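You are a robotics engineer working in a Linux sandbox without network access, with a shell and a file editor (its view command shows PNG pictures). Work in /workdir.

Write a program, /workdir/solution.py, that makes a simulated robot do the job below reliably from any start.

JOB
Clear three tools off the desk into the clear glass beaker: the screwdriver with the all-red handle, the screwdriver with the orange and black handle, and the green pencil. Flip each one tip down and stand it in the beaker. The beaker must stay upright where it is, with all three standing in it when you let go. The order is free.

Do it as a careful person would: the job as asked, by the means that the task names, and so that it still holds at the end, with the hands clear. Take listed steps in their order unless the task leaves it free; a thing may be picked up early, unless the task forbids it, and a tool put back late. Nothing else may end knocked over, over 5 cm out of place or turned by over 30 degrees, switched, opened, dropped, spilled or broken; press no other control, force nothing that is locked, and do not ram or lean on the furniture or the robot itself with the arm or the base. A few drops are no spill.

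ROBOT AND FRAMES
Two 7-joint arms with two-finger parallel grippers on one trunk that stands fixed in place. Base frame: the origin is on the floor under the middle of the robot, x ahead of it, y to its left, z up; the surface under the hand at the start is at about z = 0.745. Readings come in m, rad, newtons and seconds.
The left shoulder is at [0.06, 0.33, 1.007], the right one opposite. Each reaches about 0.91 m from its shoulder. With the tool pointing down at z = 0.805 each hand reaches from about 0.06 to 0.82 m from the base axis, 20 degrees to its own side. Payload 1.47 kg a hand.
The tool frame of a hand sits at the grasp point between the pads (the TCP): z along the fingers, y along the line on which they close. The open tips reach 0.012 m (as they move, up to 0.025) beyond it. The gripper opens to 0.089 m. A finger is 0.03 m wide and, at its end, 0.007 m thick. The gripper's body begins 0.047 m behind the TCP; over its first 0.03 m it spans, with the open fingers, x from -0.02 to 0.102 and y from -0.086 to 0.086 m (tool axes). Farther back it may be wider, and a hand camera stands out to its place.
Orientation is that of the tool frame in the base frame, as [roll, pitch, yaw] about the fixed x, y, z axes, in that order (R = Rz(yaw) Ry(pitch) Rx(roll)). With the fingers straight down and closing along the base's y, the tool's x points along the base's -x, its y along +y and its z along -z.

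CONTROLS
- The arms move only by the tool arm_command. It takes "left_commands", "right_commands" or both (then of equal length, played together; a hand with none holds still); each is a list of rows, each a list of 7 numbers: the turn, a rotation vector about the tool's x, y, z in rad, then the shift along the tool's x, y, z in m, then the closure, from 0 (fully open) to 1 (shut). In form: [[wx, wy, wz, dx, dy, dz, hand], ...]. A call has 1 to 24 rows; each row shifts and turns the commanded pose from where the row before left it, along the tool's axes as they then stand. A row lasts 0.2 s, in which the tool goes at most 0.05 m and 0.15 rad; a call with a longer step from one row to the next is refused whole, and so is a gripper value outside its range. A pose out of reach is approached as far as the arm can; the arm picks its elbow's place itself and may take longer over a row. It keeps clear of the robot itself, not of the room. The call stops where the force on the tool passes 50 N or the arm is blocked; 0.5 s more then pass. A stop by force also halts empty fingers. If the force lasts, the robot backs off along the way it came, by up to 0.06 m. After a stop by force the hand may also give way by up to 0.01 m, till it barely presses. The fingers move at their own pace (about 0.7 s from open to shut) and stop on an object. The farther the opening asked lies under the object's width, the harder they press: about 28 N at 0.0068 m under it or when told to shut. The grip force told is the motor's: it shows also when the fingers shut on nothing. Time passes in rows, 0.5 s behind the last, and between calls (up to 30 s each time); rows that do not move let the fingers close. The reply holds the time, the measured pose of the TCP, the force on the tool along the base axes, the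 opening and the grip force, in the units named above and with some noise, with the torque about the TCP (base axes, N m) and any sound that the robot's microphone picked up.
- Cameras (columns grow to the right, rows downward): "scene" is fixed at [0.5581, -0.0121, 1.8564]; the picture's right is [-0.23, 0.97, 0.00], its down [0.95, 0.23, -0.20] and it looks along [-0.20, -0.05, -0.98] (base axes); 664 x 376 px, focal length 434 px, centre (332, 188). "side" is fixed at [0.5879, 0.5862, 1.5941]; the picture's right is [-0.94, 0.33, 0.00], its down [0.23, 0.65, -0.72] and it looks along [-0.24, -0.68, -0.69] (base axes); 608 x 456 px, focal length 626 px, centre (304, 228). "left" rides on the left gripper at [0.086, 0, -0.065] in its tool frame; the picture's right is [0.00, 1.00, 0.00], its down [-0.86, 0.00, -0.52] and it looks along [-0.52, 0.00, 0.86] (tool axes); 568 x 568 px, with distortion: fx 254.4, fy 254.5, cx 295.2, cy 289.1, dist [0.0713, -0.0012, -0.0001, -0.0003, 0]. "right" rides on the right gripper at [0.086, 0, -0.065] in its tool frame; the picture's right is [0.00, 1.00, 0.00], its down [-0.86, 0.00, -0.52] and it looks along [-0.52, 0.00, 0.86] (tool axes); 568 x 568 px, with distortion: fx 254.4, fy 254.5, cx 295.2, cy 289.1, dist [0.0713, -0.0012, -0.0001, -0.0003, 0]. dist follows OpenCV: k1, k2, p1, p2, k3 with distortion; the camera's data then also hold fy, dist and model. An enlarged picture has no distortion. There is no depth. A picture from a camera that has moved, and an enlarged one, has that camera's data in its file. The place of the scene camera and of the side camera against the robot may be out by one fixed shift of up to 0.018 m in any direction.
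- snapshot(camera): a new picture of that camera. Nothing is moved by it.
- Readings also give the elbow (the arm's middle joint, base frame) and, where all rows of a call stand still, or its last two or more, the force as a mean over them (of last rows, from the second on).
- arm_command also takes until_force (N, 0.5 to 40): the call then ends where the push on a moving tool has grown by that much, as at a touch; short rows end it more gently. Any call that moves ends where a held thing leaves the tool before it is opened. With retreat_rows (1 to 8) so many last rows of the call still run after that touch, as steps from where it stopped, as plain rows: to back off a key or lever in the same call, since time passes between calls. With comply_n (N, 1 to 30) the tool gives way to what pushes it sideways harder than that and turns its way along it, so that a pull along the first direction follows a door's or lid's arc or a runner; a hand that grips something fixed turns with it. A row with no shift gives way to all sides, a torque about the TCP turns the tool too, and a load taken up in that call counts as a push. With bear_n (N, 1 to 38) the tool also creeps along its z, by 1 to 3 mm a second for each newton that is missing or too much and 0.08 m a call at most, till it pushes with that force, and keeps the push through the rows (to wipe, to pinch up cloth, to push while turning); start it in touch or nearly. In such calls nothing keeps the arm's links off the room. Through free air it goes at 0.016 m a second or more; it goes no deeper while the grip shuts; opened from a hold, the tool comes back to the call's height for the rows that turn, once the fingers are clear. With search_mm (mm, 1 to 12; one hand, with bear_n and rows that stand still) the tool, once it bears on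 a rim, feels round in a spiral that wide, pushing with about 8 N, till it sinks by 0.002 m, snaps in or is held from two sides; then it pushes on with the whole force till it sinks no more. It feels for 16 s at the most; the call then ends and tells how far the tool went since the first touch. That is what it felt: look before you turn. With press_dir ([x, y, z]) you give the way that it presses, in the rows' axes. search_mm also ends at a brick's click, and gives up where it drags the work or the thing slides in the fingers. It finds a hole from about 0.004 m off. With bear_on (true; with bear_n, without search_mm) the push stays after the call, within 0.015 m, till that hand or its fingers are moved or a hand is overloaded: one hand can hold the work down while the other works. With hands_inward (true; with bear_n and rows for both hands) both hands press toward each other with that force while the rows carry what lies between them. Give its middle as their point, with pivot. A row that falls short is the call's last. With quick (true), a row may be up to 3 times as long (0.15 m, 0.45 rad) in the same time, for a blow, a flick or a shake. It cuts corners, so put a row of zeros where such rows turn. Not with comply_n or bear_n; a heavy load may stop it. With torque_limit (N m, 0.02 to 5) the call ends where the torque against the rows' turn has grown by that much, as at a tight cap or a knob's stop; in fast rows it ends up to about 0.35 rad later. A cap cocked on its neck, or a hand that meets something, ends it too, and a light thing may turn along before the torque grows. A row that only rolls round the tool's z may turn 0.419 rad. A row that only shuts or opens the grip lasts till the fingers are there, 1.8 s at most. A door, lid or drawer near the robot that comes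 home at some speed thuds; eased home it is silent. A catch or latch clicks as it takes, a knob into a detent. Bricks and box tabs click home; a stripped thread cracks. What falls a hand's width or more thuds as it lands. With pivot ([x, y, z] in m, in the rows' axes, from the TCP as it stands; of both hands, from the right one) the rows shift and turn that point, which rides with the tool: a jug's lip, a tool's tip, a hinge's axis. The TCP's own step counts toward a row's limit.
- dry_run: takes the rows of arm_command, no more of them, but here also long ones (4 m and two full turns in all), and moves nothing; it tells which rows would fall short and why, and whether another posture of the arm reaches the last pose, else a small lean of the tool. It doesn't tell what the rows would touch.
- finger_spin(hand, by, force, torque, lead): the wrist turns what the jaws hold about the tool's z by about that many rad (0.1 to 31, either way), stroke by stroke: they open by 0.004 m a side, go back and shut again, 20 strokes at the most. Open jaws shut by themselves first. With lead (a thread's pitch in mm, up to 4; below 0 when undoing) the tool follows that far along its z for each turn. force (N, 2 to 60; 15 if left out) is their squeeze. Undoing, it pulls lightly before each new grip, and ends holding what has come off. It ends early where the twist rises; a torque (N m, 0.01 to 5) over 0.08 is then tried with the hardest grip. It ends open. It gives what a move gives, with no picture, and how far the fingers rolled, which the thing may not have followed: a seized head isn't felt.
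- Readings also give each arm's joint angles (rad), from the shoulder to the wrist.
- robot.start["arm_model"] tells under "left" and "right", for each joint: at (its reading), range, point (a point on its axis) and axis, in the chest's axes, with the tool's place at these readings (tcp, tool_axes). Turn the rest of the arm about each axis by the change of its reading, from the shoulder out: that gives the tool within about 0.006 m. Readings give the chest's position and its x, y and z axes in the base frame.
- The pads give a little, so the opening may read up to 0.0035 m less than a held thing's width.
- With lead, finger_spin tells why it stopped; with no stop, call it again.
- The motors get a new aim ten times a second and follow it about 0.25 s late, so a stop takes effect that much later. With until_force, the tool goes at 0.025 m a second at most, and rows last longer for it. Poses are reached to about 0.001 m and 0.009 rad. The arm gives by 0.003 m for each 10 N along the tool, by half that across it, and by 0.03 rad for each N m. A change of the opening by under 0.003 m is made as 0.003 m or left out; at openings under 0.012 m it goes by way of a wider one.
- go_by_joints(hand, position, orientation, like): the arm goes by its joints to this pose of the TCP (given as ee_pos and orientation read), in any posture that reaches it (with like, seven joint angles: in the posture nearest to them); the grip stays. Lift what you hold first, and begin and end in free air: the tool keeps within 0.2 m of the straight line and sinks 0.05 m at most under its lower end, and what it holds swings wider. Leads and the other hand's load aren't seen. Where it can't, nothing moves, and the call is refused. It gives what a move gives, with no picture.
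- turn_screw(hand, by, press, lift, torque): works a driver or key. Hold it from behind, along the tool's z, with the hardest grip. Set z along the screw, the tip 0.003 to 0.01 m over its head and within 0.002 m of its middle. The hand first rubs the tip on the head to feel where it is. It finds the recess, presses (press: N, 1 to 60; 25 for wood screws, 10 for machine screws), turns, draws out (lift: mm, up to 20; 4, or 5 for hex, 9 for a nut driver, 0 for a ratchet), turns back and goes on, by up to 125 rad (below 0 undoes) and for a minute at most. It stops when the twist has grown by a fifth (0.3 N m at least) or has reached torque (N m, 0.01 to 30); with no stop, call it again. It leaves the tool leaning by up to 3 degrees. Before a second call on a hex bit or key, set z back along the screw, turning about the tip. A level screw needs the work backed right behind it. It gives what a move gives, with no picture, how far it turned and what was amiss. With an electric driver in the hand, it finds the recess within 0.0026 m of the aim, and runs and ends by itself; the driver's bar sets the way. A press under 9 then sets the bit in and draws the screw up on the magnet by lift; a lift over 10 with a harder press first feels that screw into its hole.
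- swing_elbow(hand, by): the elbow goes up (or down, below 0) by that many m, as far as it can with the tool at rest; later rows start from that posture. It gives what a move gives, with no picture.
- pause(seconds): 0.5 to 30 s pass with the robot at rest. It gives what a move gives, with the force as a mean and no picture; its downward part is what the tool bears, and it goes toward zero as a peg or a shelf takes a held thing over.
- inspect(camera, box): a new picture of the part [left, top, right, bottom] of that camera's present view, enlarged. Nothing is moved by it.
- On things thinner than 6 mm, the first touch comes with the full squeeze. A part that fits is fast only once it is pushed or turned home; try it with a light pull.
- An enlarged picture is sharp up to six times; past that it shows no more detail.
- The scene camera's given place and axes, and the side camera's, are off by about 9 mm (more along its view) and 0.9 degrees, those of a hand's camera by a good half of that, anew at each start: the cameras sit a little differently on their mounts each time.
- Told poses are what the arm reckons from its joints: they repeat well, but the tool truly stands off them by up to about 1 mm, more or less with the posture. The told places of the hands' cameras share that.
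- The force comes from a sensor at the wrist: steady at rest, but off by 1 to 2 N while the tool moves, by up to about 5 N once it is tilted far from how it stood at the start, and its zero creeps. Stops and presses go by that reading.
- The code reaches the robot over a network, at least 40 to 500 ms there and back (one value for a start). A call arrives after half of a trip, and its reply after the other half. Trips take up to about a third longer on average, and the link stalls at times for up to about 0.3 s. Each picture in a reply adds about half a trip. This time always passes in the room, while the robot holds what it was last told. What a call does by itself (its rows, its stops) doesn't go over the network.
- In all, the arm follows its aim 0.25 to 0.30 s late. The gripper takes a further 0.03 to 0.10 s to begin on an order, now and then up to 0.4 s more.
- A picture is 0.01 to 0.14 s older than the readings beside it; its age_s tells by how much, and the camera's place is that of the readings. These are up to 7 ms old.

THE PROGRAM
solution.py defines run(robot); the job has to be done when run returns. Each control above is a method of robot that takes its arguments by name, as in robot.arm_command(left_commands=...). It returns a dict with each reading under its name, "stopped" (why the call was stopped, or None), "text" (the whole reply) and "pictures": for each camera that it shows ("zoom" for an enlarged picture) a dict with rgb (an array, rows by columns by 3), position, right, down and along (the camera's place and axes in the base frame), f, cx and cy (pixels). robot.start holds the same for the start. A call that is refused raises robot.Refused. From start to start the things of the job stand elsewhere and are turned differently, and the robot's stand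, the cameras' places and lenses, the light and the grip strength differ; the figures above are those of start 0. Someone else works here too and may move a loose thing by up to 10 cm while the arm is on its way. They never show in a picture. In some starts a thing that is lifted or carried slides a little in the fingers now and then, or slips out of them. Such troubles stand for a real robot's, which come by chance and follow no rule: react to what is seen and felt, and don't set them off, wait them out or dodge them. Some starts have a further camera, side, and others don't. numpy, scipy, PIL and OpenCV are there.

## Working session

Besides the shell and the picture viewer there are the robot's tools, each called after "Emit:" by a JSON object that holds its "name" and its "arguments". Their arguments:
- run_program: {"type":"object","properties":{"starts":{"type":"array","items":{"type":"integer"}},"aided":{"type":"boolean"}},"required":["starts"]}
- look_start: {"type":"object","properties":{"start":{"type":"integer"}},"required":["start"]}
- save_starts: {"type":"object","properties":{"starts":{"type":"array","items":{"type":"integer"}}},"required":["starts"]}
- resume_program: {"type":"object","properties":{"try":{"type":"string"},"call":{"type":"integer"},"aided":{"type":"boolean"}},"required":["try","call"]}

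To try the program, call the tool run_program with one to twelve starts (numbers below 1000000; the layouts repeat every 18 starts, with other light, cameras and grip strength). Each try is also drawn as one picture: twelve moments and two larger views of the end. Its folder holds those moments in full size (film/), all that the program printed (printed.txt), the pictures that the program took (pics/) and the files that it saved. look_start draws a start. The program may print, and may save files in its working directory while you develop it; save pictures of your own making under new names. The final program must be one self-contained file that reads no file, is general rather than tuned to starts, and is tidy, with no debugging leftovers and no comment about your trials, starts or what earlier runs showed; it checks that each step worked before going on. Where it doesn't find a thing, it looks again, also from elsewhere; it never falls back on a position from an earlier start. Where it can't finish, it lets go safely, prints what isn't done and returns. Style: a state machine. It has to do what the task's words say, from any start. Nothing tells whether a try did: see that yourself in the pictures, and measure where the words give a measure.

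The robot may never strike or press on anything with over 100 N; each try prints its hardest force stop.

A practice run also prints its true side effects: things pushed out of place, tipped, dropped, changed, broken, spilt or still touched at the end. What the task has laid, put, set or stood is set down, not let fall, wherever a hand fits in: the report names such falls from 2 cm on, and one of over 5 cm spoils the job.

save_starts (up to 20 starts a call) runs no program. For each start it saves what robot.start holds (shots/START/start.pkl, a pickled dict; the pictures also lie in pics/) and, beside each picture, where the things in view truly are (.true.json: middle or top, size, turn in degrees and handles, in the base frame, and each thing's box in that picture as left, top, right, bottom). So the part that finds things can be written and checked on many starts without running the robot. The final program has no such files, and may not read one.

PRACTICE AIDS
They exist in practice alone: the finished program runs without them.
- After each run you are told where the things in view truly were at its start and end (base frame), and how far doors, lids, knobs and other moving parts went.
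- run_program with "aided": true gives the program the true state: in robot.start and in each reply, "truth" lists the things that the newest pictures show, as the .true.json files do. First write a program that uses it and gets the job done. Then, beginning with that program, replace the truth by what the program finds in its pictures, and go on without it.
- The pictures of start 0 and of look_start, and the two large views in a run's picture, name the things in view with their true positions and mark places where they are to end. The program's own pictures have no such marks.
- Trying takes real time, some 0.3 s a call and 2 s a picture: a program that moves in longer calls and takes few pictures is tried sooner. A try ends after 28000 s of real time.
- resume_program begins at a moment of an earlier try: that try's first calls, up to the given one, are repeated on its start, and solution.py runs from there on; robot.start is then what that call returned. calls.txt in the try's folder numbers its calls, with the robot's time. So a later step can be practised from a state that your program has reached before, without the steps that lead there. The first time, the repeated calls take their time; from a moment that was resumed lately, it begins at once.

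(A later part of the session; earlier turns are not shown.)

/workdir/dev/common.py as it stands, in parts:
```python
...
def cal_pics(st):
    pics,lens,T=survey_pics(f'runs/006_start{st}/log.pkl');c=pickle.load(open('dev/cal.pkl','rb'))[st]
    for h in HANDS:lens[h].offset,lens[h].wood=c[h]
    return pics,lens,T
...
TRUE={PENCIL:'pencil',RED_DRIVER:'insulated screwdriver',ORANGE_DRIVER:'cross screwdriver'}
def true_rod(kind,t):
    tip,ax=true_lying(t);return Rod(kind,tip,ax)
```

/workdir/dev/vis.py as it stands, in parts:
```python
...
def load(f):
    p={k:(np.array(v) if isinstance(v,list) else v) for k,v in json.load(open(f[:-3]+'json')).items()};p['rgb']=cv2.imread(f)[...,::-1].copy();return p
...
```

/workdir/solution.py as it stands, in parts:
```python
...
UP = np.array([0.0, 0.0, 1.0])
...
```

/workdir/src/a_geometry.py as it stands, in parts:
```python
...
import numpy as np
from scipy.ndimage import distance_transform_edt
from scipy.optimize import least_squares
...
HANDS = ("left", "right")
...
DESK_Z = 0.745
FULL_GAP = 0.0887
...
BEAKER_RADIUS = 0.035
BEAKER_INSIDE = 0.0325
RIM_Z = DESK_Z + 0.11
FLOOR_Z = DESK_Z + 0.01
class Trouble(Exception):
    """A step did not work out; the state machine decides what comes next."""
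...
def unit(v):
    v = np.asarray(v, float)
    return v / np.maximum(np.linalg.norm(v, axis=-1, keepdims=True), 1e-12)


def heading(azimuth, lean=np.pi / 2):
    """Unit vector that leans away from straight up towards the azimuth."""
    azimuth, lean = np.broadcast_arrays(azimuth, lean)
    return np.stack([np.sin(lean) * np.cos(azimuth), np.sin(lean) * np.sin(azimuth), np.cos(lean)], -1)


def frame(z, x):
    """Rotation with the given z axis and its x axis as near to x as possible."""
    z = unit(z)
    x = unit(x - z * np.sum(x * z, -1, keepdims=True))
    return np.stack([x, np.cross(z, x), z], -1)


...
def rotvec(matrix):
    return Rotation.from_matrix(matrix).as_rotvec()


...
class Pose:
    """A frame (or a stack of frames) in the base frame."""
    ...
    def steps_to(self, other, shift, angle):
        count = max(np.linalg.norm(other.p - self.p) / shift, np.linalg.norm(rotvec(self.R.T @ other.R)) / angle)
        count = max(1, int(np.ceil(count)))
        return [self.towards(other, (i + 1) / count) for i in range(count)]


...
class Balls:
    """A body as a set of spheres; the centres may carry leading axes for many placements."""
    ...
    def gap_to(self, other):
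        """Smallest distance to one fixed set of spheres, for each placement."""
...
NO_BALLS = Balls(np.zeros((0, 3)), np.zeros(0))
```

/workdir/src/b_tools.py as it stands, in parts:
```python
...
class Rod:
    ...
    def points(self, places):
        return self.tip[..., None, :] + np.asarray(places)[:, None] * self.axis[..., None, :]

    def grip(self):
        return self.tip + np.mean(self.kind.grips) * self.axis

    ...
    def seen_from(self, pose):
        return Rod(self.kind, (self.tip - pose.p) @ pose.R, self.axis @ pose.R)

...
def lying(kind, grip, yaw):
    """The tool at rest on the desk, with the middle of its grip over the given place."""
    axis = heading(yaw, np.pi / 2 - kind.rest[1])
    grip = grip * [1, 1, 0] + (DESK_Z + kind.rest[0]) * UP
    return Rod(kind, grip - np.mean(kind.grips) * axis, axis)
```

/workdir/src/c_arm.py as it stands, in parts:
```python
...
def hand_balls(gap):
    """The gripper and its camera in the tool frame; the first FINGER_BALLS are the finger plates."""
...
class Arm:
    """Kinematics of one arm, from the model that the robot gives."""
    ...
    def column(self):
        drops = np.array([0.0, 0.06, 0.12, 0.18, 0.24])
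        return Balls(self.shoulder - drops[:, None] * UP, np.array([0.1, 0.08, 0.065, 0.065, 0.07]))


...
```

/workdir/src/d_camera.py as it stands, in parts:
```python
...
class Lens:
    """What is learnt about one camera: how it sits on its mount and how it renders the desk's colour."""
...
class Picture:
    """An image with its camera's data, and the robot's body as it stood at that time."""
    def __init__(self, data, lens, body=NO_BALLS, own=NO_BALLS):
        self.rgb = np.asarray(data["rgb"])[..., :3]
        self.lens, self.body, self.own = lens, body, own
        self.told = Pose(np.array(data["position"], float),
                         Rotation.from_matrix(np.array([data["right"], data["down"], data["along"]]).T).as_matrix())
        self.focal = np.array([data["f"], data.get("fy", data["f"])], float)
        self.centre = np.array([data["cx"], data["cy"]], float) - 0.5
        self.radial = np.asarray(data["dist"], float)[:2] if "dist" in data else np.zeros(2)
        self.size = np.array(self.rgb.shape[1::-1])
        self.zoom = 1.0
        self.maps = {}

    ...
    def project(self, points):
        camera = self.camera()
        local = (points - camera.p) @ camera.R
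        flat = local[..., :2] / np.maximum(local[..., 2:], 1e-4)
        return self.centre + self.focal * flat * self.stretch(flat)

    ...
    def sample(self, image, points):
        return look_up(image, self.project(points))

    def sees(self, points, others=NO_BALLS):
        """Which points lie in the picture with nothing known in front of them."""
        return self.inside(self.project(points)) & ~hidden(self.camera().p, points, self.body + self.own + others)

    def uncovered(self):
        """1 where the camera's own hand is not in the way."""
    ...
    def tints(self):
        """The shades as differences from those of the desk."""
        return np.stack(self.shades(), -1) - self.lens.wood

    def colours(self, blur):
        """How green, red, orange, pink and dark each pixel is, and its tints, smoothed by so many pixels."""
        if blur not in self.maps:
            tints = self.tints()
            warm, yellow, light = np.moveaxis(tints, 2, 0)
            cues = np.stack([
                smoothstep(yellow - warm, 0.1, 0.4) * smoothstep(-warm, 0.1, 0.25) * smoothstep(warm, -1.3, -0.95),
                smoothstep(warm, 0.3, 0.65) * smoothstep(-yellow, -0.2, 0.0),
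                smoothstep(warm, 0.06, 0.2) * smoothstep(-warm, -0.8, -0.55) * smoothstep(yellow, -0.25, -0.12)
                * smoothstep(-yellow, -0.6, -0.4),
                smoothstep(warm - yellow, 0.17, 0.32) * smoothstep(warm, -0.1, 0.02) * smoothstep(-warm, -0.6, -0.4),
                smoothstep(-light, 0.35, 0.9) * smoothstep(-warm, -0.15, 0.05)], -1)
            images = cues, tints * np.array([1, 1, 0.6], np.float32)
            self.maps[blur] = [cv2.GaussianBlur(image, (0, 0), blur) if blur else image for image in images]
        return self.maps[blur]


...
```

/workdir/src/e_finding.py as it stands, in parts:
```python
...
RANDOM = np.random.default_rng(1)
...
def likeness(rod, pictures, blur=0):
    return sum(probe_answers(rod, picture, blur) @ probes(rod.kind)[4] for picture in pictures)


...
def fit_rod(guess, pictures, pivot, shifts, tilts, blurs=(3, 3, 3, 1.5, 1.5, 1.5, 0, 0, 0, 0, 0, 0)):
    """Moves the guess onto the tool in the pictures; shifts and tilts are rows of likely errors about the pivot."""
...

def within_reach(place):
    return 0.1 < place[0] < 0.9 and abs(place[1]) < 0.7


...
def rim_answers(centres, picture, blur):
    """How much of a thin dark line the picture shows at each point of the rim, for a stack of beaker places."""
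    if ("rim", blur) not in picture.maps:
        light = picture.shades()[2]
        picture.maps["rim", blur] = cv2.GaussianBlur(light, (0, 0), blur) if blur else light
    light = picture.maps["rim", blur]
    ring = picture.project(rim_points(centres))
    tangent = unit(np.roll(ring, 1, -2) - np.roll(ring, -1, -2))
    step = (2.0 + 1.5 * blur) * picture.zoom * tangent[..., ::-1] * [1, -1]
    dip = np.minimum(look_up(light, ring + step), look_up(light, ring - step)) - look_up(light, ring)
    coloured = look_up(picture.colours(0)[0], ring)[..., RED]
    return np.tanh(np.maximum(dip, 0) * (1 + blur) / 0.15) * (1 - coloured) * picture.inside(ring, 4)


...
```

View /workdir/dev/m.png

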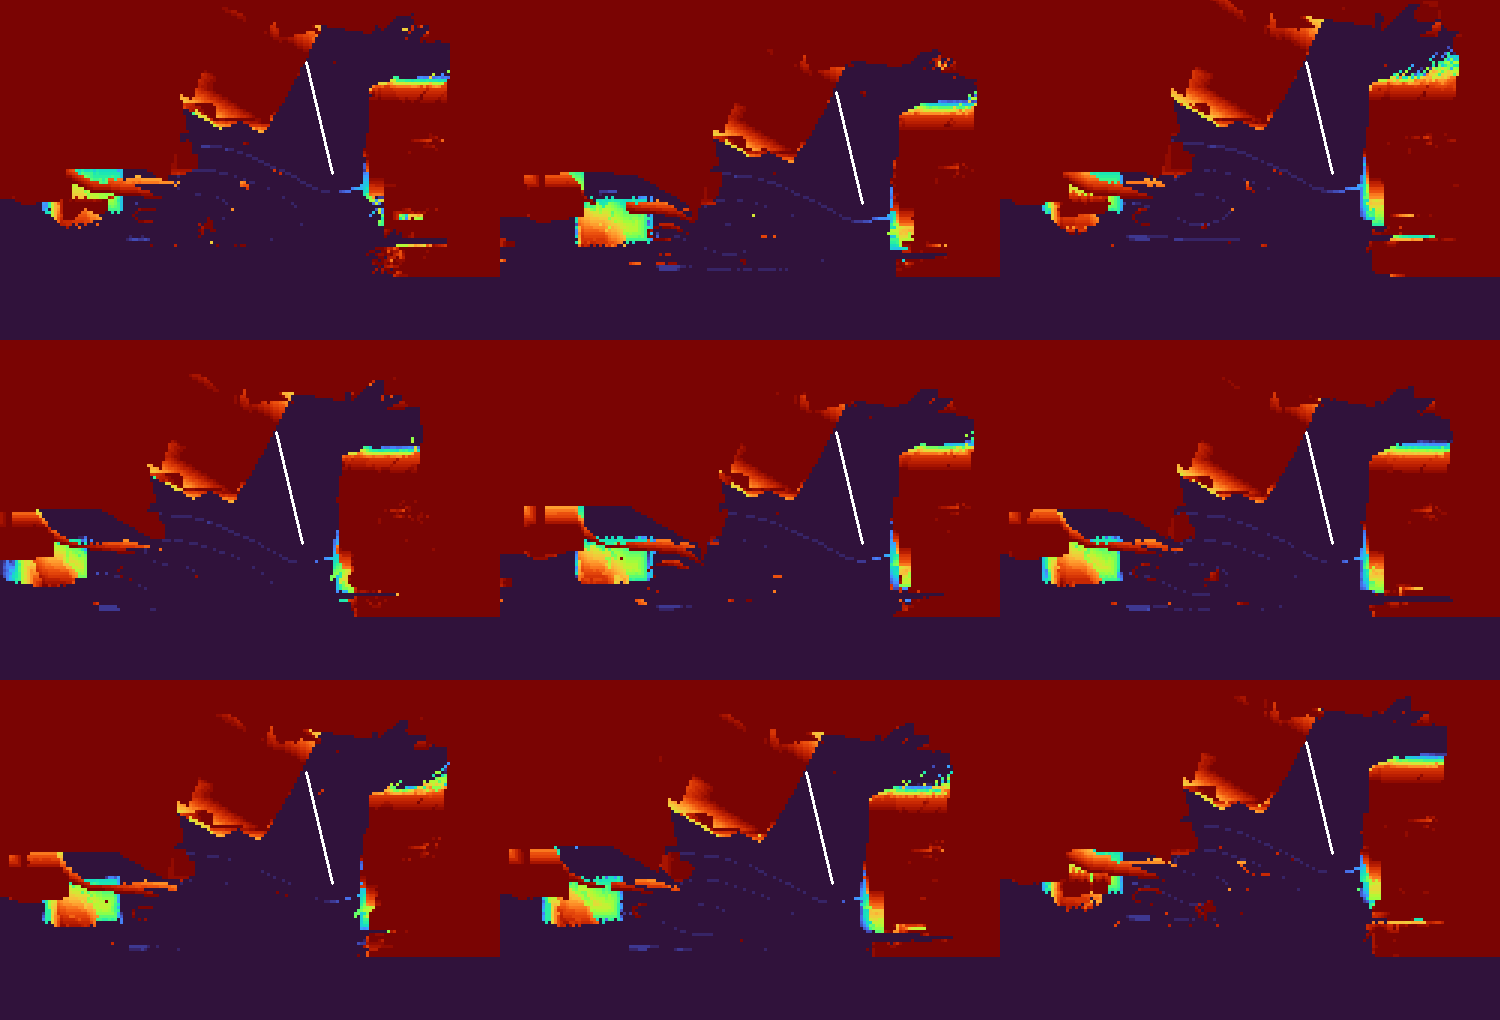

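```bash
cd /workdir && cat > dev/t13.py <<'E'
exec(open('dev/common.py').read())
ims=[]
pics,lens,T=cal_pics(5)
g=true_rod(RED_DRIVER,T[TRUE[RED_DRIVER]]).grip()
for picture in [pics[i] for i in (0,2,3,4,6,7,8,5)]:
    warm, yellow, light = np.moveaxis(picture.tints(), 2, 0)
    wood = ((warm > -0.13) & (warm < 0.25) & (yellow > -0.22) & (yellow < 0.42) & (light > -1.3))
    wood = cv2.morphologyEx(wood.astype(np.uint8), cv2.MORPH_OPEN, np.ones((3, 3), np.uint8))
    im=picture.rgb.copy();im[wood>0]=im[wood>0]//2+np.array([0,0,127],np.uint8)
    for px in picture.project(g+[0,-0.07,0]+np.arange(0,0.18,0.02)[:,None]*UP):cv2.circle(im,np.clip(px,-99,999).astype(int).tolist(),1,(255,255,0),-1)
    ims.append(cv2.resize(im,(400,400),interpolation=cv2.INTER_AREA))
cv2.imwrite('dev/m.png',np.concatenate([np.concatenate(ims[i:i+4],1) for i in (0,4)])[...,::-1])
E
python3 dev/t13.py
```

```text
(no output)
```

View /workdir/dev/m.png

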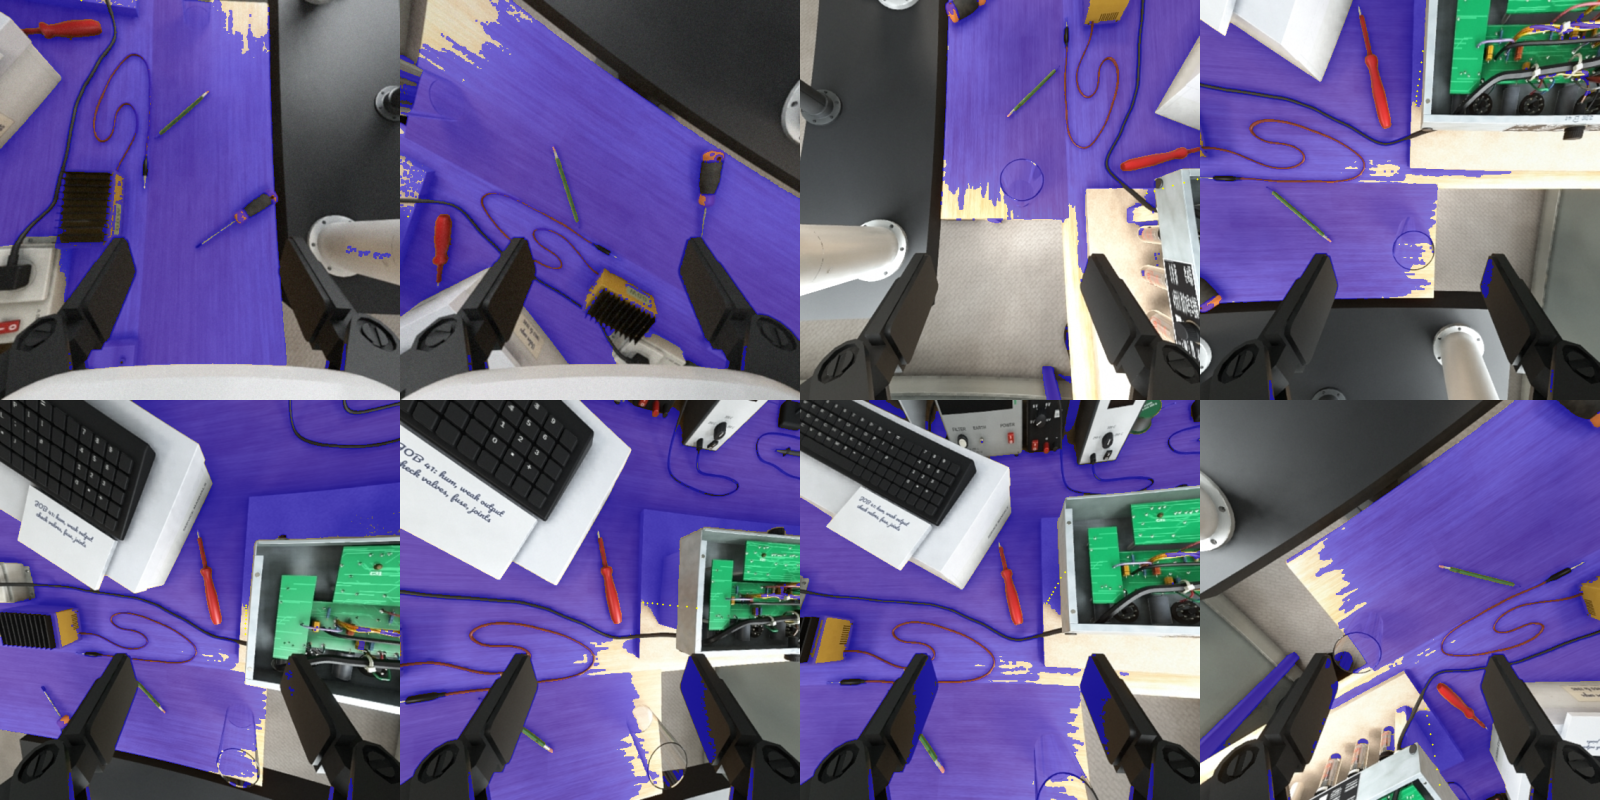

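```bash
cd /workdir && python3 - <<'E'
s=open('/workdir/src/d_camera.py').read()
s=s.replace('''    def colours(self, blur):''','''    def wood(self):
        """1 where the picture shows bare wood."""
        warm, yellow, light = np.moveaxis(self.tints(), 2, 0)
        wood = (warm > -0.13) & (warm < 0.25) & (yellow > -0.22) & (yellow < 0.42) & (light > -1.3)
        return cv2.morphologyEx(wood.astype(np.uint8), cv2.MORPH_OPEN, np.ones((3, 3), np.uint8)) * self.uncovered()

    def colours(self, blur):''')
s=s.replace("        self.zoom = 1.0\n","")
open('/workdir/src/d_camera.py','w').write(s)
s=open('/workdir/src/e_finding.py').read()
s=s.replace(" * picture.zoom","")
s=s.replace('''def within_reach(place):''','''def fit_held(guess, pose, pictures):
    """Finds where the tool now sits in the fingers; the guess and the result are in the tool frame."""
    rod, sideways = guess.at(pose), pose.R[:, 1]
    pivot, outward = -guess.tip @ guess.axis, np.cross(rod.axis, sideways)
    fits = [fit_rod(rod, pictures, pivot, [slide * rod.axis, 0.003 * outward, 0.001 * sideways],
                    [swing * outward, 0.015 * sideways])
            for slide, swing in ((0.004, 0.04), (0.02, 0.3))]
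    return max(fits, key=lambda fit: likeness(fit[None], pictures) + 0.02 * (fit is fits[0])).seen_from(pose)


def search_standing(kind, beaker, pictures, guess=None):
    """The best match among the ways in which the tool can stand tip down in the beaker."""
    def spots(height):
        reach = BEAKER_INSIDE * np.sqrt(RANDOM.random((2500, 1)))
        return beaker + height * UP + reach * heading(RANDOM.uniform(0, 2 * np.pi, 2500))

    tips = spots(0)
    trials = Rod(kind, tips, unit(spots(RIM_Z - FLOOR_Z) - tips))
    guesses = [trials[i] for i in np.argsort(-likeness(trials, pictures, 3))[:2]] + ([guess] if guess else [])
    fits = [fit_rod(rod, pictures, 0.1, np.diag([0.003, 0.003, 0.002]), 0.05 * np.eye(3)[:2]) for rod in guesses]
    return max(fits, key=lambda rod: likeness(rod[None], pictures))


def stands_in(rod, beaker):
    """Whether the tip is down on the beaker's floor and the tool leaves it through the rim."""
    ends = rod.points([0, (RIM_Z - rod.tip[2]) / max(rod.axis[2], 0.1)])
    return (np.linalg.norm(ends[:, :2] - beaker[:2], axis=1).max() < BEAKER_RADIUS + 0.003
            and abs(rod.tip[2] - FLOOR_Z) < 0.02)


def within_reach(place):''')
open('/workdir/src/e_finding.py','w').write(s)
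E
sed -i 's/^from scipy.ndimage import distance_transform_edt/from scipy import ndimage/' src/a_geometry.py
cat > src/f_room.py <<'E'


# ------------------------------------------------------------------ what stands in the way

BENCH_X = 0.46          # the desk is bare up to here; beyond, it is crowded
CLUTTER_Z = 0.935       # nothing on it is taller
TRAVEL_Z = 0.975        # on long moves the arms and their loads stay above this
POLE = np.array([-0.1, 0.0])


class Clutter:
    """An upper bound of what stands on the crowded part of the desk: all that no picture has shown to be free."""
    STEP = 0.005
    LOW = np.array([0.36, -0.75, DESK_Z + 0.005])
    SHAPE = np.array([140, 300, 64])

    def __init__(self):
        self.levels = int((CLUTTER_Z - self.LOW[2]) / self.STEP) + 1
        cells = np.indices((*self.SHAPE[:2], self.levels), np.float32)
        self.cells = (self.LOW + self.STEP * np.moveaxis(cells, 0, -1)).astype(np.float32)
        self.taken = self.cells[..., 0] > BENCH_X
        self.measure()

    def carve(self, pictures, rods):
        """Frees all that lies on a line of sight to bare wood, and the places of the tools lying there."""
        for picture in pictures:
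            self.taken &= picture.sample(picture.wood(), self.cells) < 0.9
        for rod in rods:
            balls = rod.balls(0.004)
            footprint = Balls(self.cells[:, :, :1] * [1, 1, 0], np.zeros(1))
            self.taken[footprint.gap_to(Balls(balls.centres * [1, 1, 0], balls.radii)) < 0.007, :12] = False
        self.measure()

    def measure(self):
        pieces = ndimage.label(self.taken, np.ones((3, 3, 3)))[0]
        real = np.bincount(pieces.ravel()) > 400
        real[pieces[..., 0]] = True
        solid = np.zeros(self.SHAPE, bool)
        solid[..., :self.levels] = np.logical_or.accumulate((self.taken & real[pieces])[..., ::-1], 2)[..., ::-1]
        self.distance = (self.STEP * ndimage.distance_transform_edt(~solid)).astype(np.float32)

    def gap(self, balls):
        cells = np.moveaxis((balls.centres - self.LOW) / self.STEP, -1, 0)
        distance = ndimage.map_coordinates(self.distance, cells, order=1, mode="nearest")
        return (distance - balls.radii).min(-1)


class Room:
    """All that is known to stand on the desk."""

    def __init__(self):
        self.clutter = Clutter()
        self.beaker = None
        self.lying, self.standing = {}, {}

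    def tools(self, without=None):
        rods = [*self.lying.values(), *self.standing.values()]
        return sum((rod.balls() for rod in rods if rod.kind is not without), NO_BALLS)

    def glass_gap(self, balls):
        if self.beaker is None:
            return np.ones(balls.centres.shape[:-2])
        out = np.linalg.norm(balls.centres[..., :2] - self.beaker[:2], axis=-1)
        beside = np.maximum(np.maximum(out - BEAKER_RADIUS, BEAKER_INSIDE - out), 0)
        return (np.hypot(beside, np.maximum(balls.centres[..., 2] - RIM_Z, 0)) - balls.radii).min(-1)

    def gap(self, balls, without=None):
        """How far each placement of the spheres keeps from all that stands on the desk."""
        return np.minimum.reduce([self.clutter.gap(balls), self.glass_gap(balls), balls.gap_to(self.tools(without))])


def lowest(balls):
    return (balls.centres[..., 2] - balls.radii).min(-1)
E
cat > src/g_rig.py <<'E'


# ------------------------------------------------------------------ driving the robot

def other(hand):
    return HANDS[1 - HANDS.index(hand)]


def side_of(hand):
    return 1 if hand == "left" else -1


class Rig:
    """The robot's controls and its latest readings."""

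    def __init__(self, robot):
        self.robot, self.reading = robot, robot.start
        self.arms = {hand: Arm(robot.start, hand) for hand in HANDS}
        self.lenses = {hand: Lens() for hand in HANDS}
        self.asked_gap = {hand: self.gap(hand) for hand in HANDS}
        self.load = dict.fromkeys(HANDS)    # the tool in each hand, in the tool frame

    def pose(self, hand):
        return Pose(np.array(self.reading[f"{hand}_ee_pos"]),
                    Rotation.from_euler("xyz", self.reading[f"{hand}_orientation"]).as_matrix())

    def joints(self, hand):
        return np.array(self.reading[f"{hand}_joint angles"])

    def gap(self, hand):
        return self.reading[f"{hand}_finger_gap"]

    def grips(self, hand, kind):
        """Whether the shut fingers stand as far apart as the tool is thick."""
        return self.asked_gap[hand] == 0 and 0.55 * kind.width < self.gap(hand) < kind.width + 0.005

    def shape(self, hand):
        """The hand and its load in the tool frame."""
        return hand_balls(self.gap(hand)) + (self.load[hand].balls() if self.load[hand] else NO_BALLS)

    def body(self, hand):
        links = self.arms[hand].links(self.joints(hand)[None])[1]
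        return (hand_balls(self.gap(hand)).at(self.pose(hand)) + Balls(links.centres[0], links.radii)
                + self.arms[hand].column())

    def look(self, hand):
        data = self.robot.snapshot(camera=hand)["pictures"][hand]
        return Picture(data, self.lenses[hand], self.body(other(hand)), in_view(self.gap(hand)).at(self.pose(hand)))

    def rows(self, hand, poses, shift, angle):
        closure = float(np.clip(1 - self.asked_gap[hand] / FULL_GAP, 0, 1))
        at, rows = self.pose(hand), []
        for goal in poses:
            for pose in at.steps_to(goal, shift, angle):
                rows.append([*rotvec(at.R.T @ pose.R).tolist(), *(at.R.T @ (pose.p - at.p)).tolist(), closure])
                at = pose
        return rows

    def glide(self, hand, poses, shift=0.02, angle=0.08, touch=None):
        """Moves the hand in straight lines through the poses. Tells why it stopped short, if it did."""
        rows = self.rows(hand, poses, shift, angle)
        guard = {"until_force": touch} if touch else {}
        for i in range(0, len(rows), 24):
            self.reading = self.robot.arm_command(**{f"{hand}_commands": rows[i:i + 24]}, **guard)
            if self.reading["stopped"]:
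                return self.reading["stopped"]
        return None

    def move(self, hand, poses, shift=0.02, touch=None):
        """As glide, but the hand has to get there."""
        stopped = self.glide(hand, poses, shift, touch=touch)
        if stopped or np.linalg.norm(self.pose(hand).p - poses[-1].p) > 0.008:
            raise Trouble(f"the {hand} hand did not get through ({stopped or 'it fell short'})")

    def set_gap(self, hand, gap):
        if gap != self.asked_gap[hand]:
            self.asked_gap[hand] = gap
            self.glide(hand, [self.pose(hand)])

    def swing(self, hand, joints):
        """Goes by the joints to the given angles."""
        pose = self.arms[hand].pose(joints)
        with warnings.catch_warnings():
            warnings.simplefilter("ignore")
            orientation = Rotation.from_matrix(pose.R).as_euler("xyz")
        self.reading = self.robot.go_by_joints(hand=hand, position=pose.p.tolist(), orientation=orientation.tolist(),
                                               like=joints.tolist())
        if self.reading["stopped"]:
            raise Trouble(f"the {hand} arm was stopped on its way ({self.reading['stopped']})")

    def wait(self, seconds):
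        self.reading = self.robot.pause(seconds=seconds)
E
cat >> src/c_arm.py <<'E'


def in_view(gap):
    """The parts of a hand that its own camera sees."""
    balls = hand_balls(gap)
    return balls[balls.centres[:, 0] < 0.04] + Balls(np.array([[0.008, y, -0.068] for y in (-0.04, -0.02, 0, 0.02, 0.04)]),
                                                     np.full(5, 0.022))
E
cat > dev/t14.py <<'E'
exec(open('dev/common.py').read())
L=pickle.load(open('runs/005_start0/log.pkl','rb'));ims=[]
for note,cam,data,truth,hands in L:
    if cam in HANDS and note in('watch over pencil','lifted pencil','lifted cross screwdriver','near insulated screwdriver'):
        p,R,g=hands[cam];pic=Picture(data,Lens(),NO_BALLS,in_view(g).at(Pose(p,R)))
        im=pic.rgb.copy();m=pic.uncovered()<0.5;im[m]=im[m]//2+np.array([0,100,0],np.uint8);ims.append(cv2.resize(im,(380,380)))
cv2.imwrite('dev/m.png',np.concatenate(ims,1)[...,::-1])
E
python3 dev/t14.py
```

```text
(no output)
```

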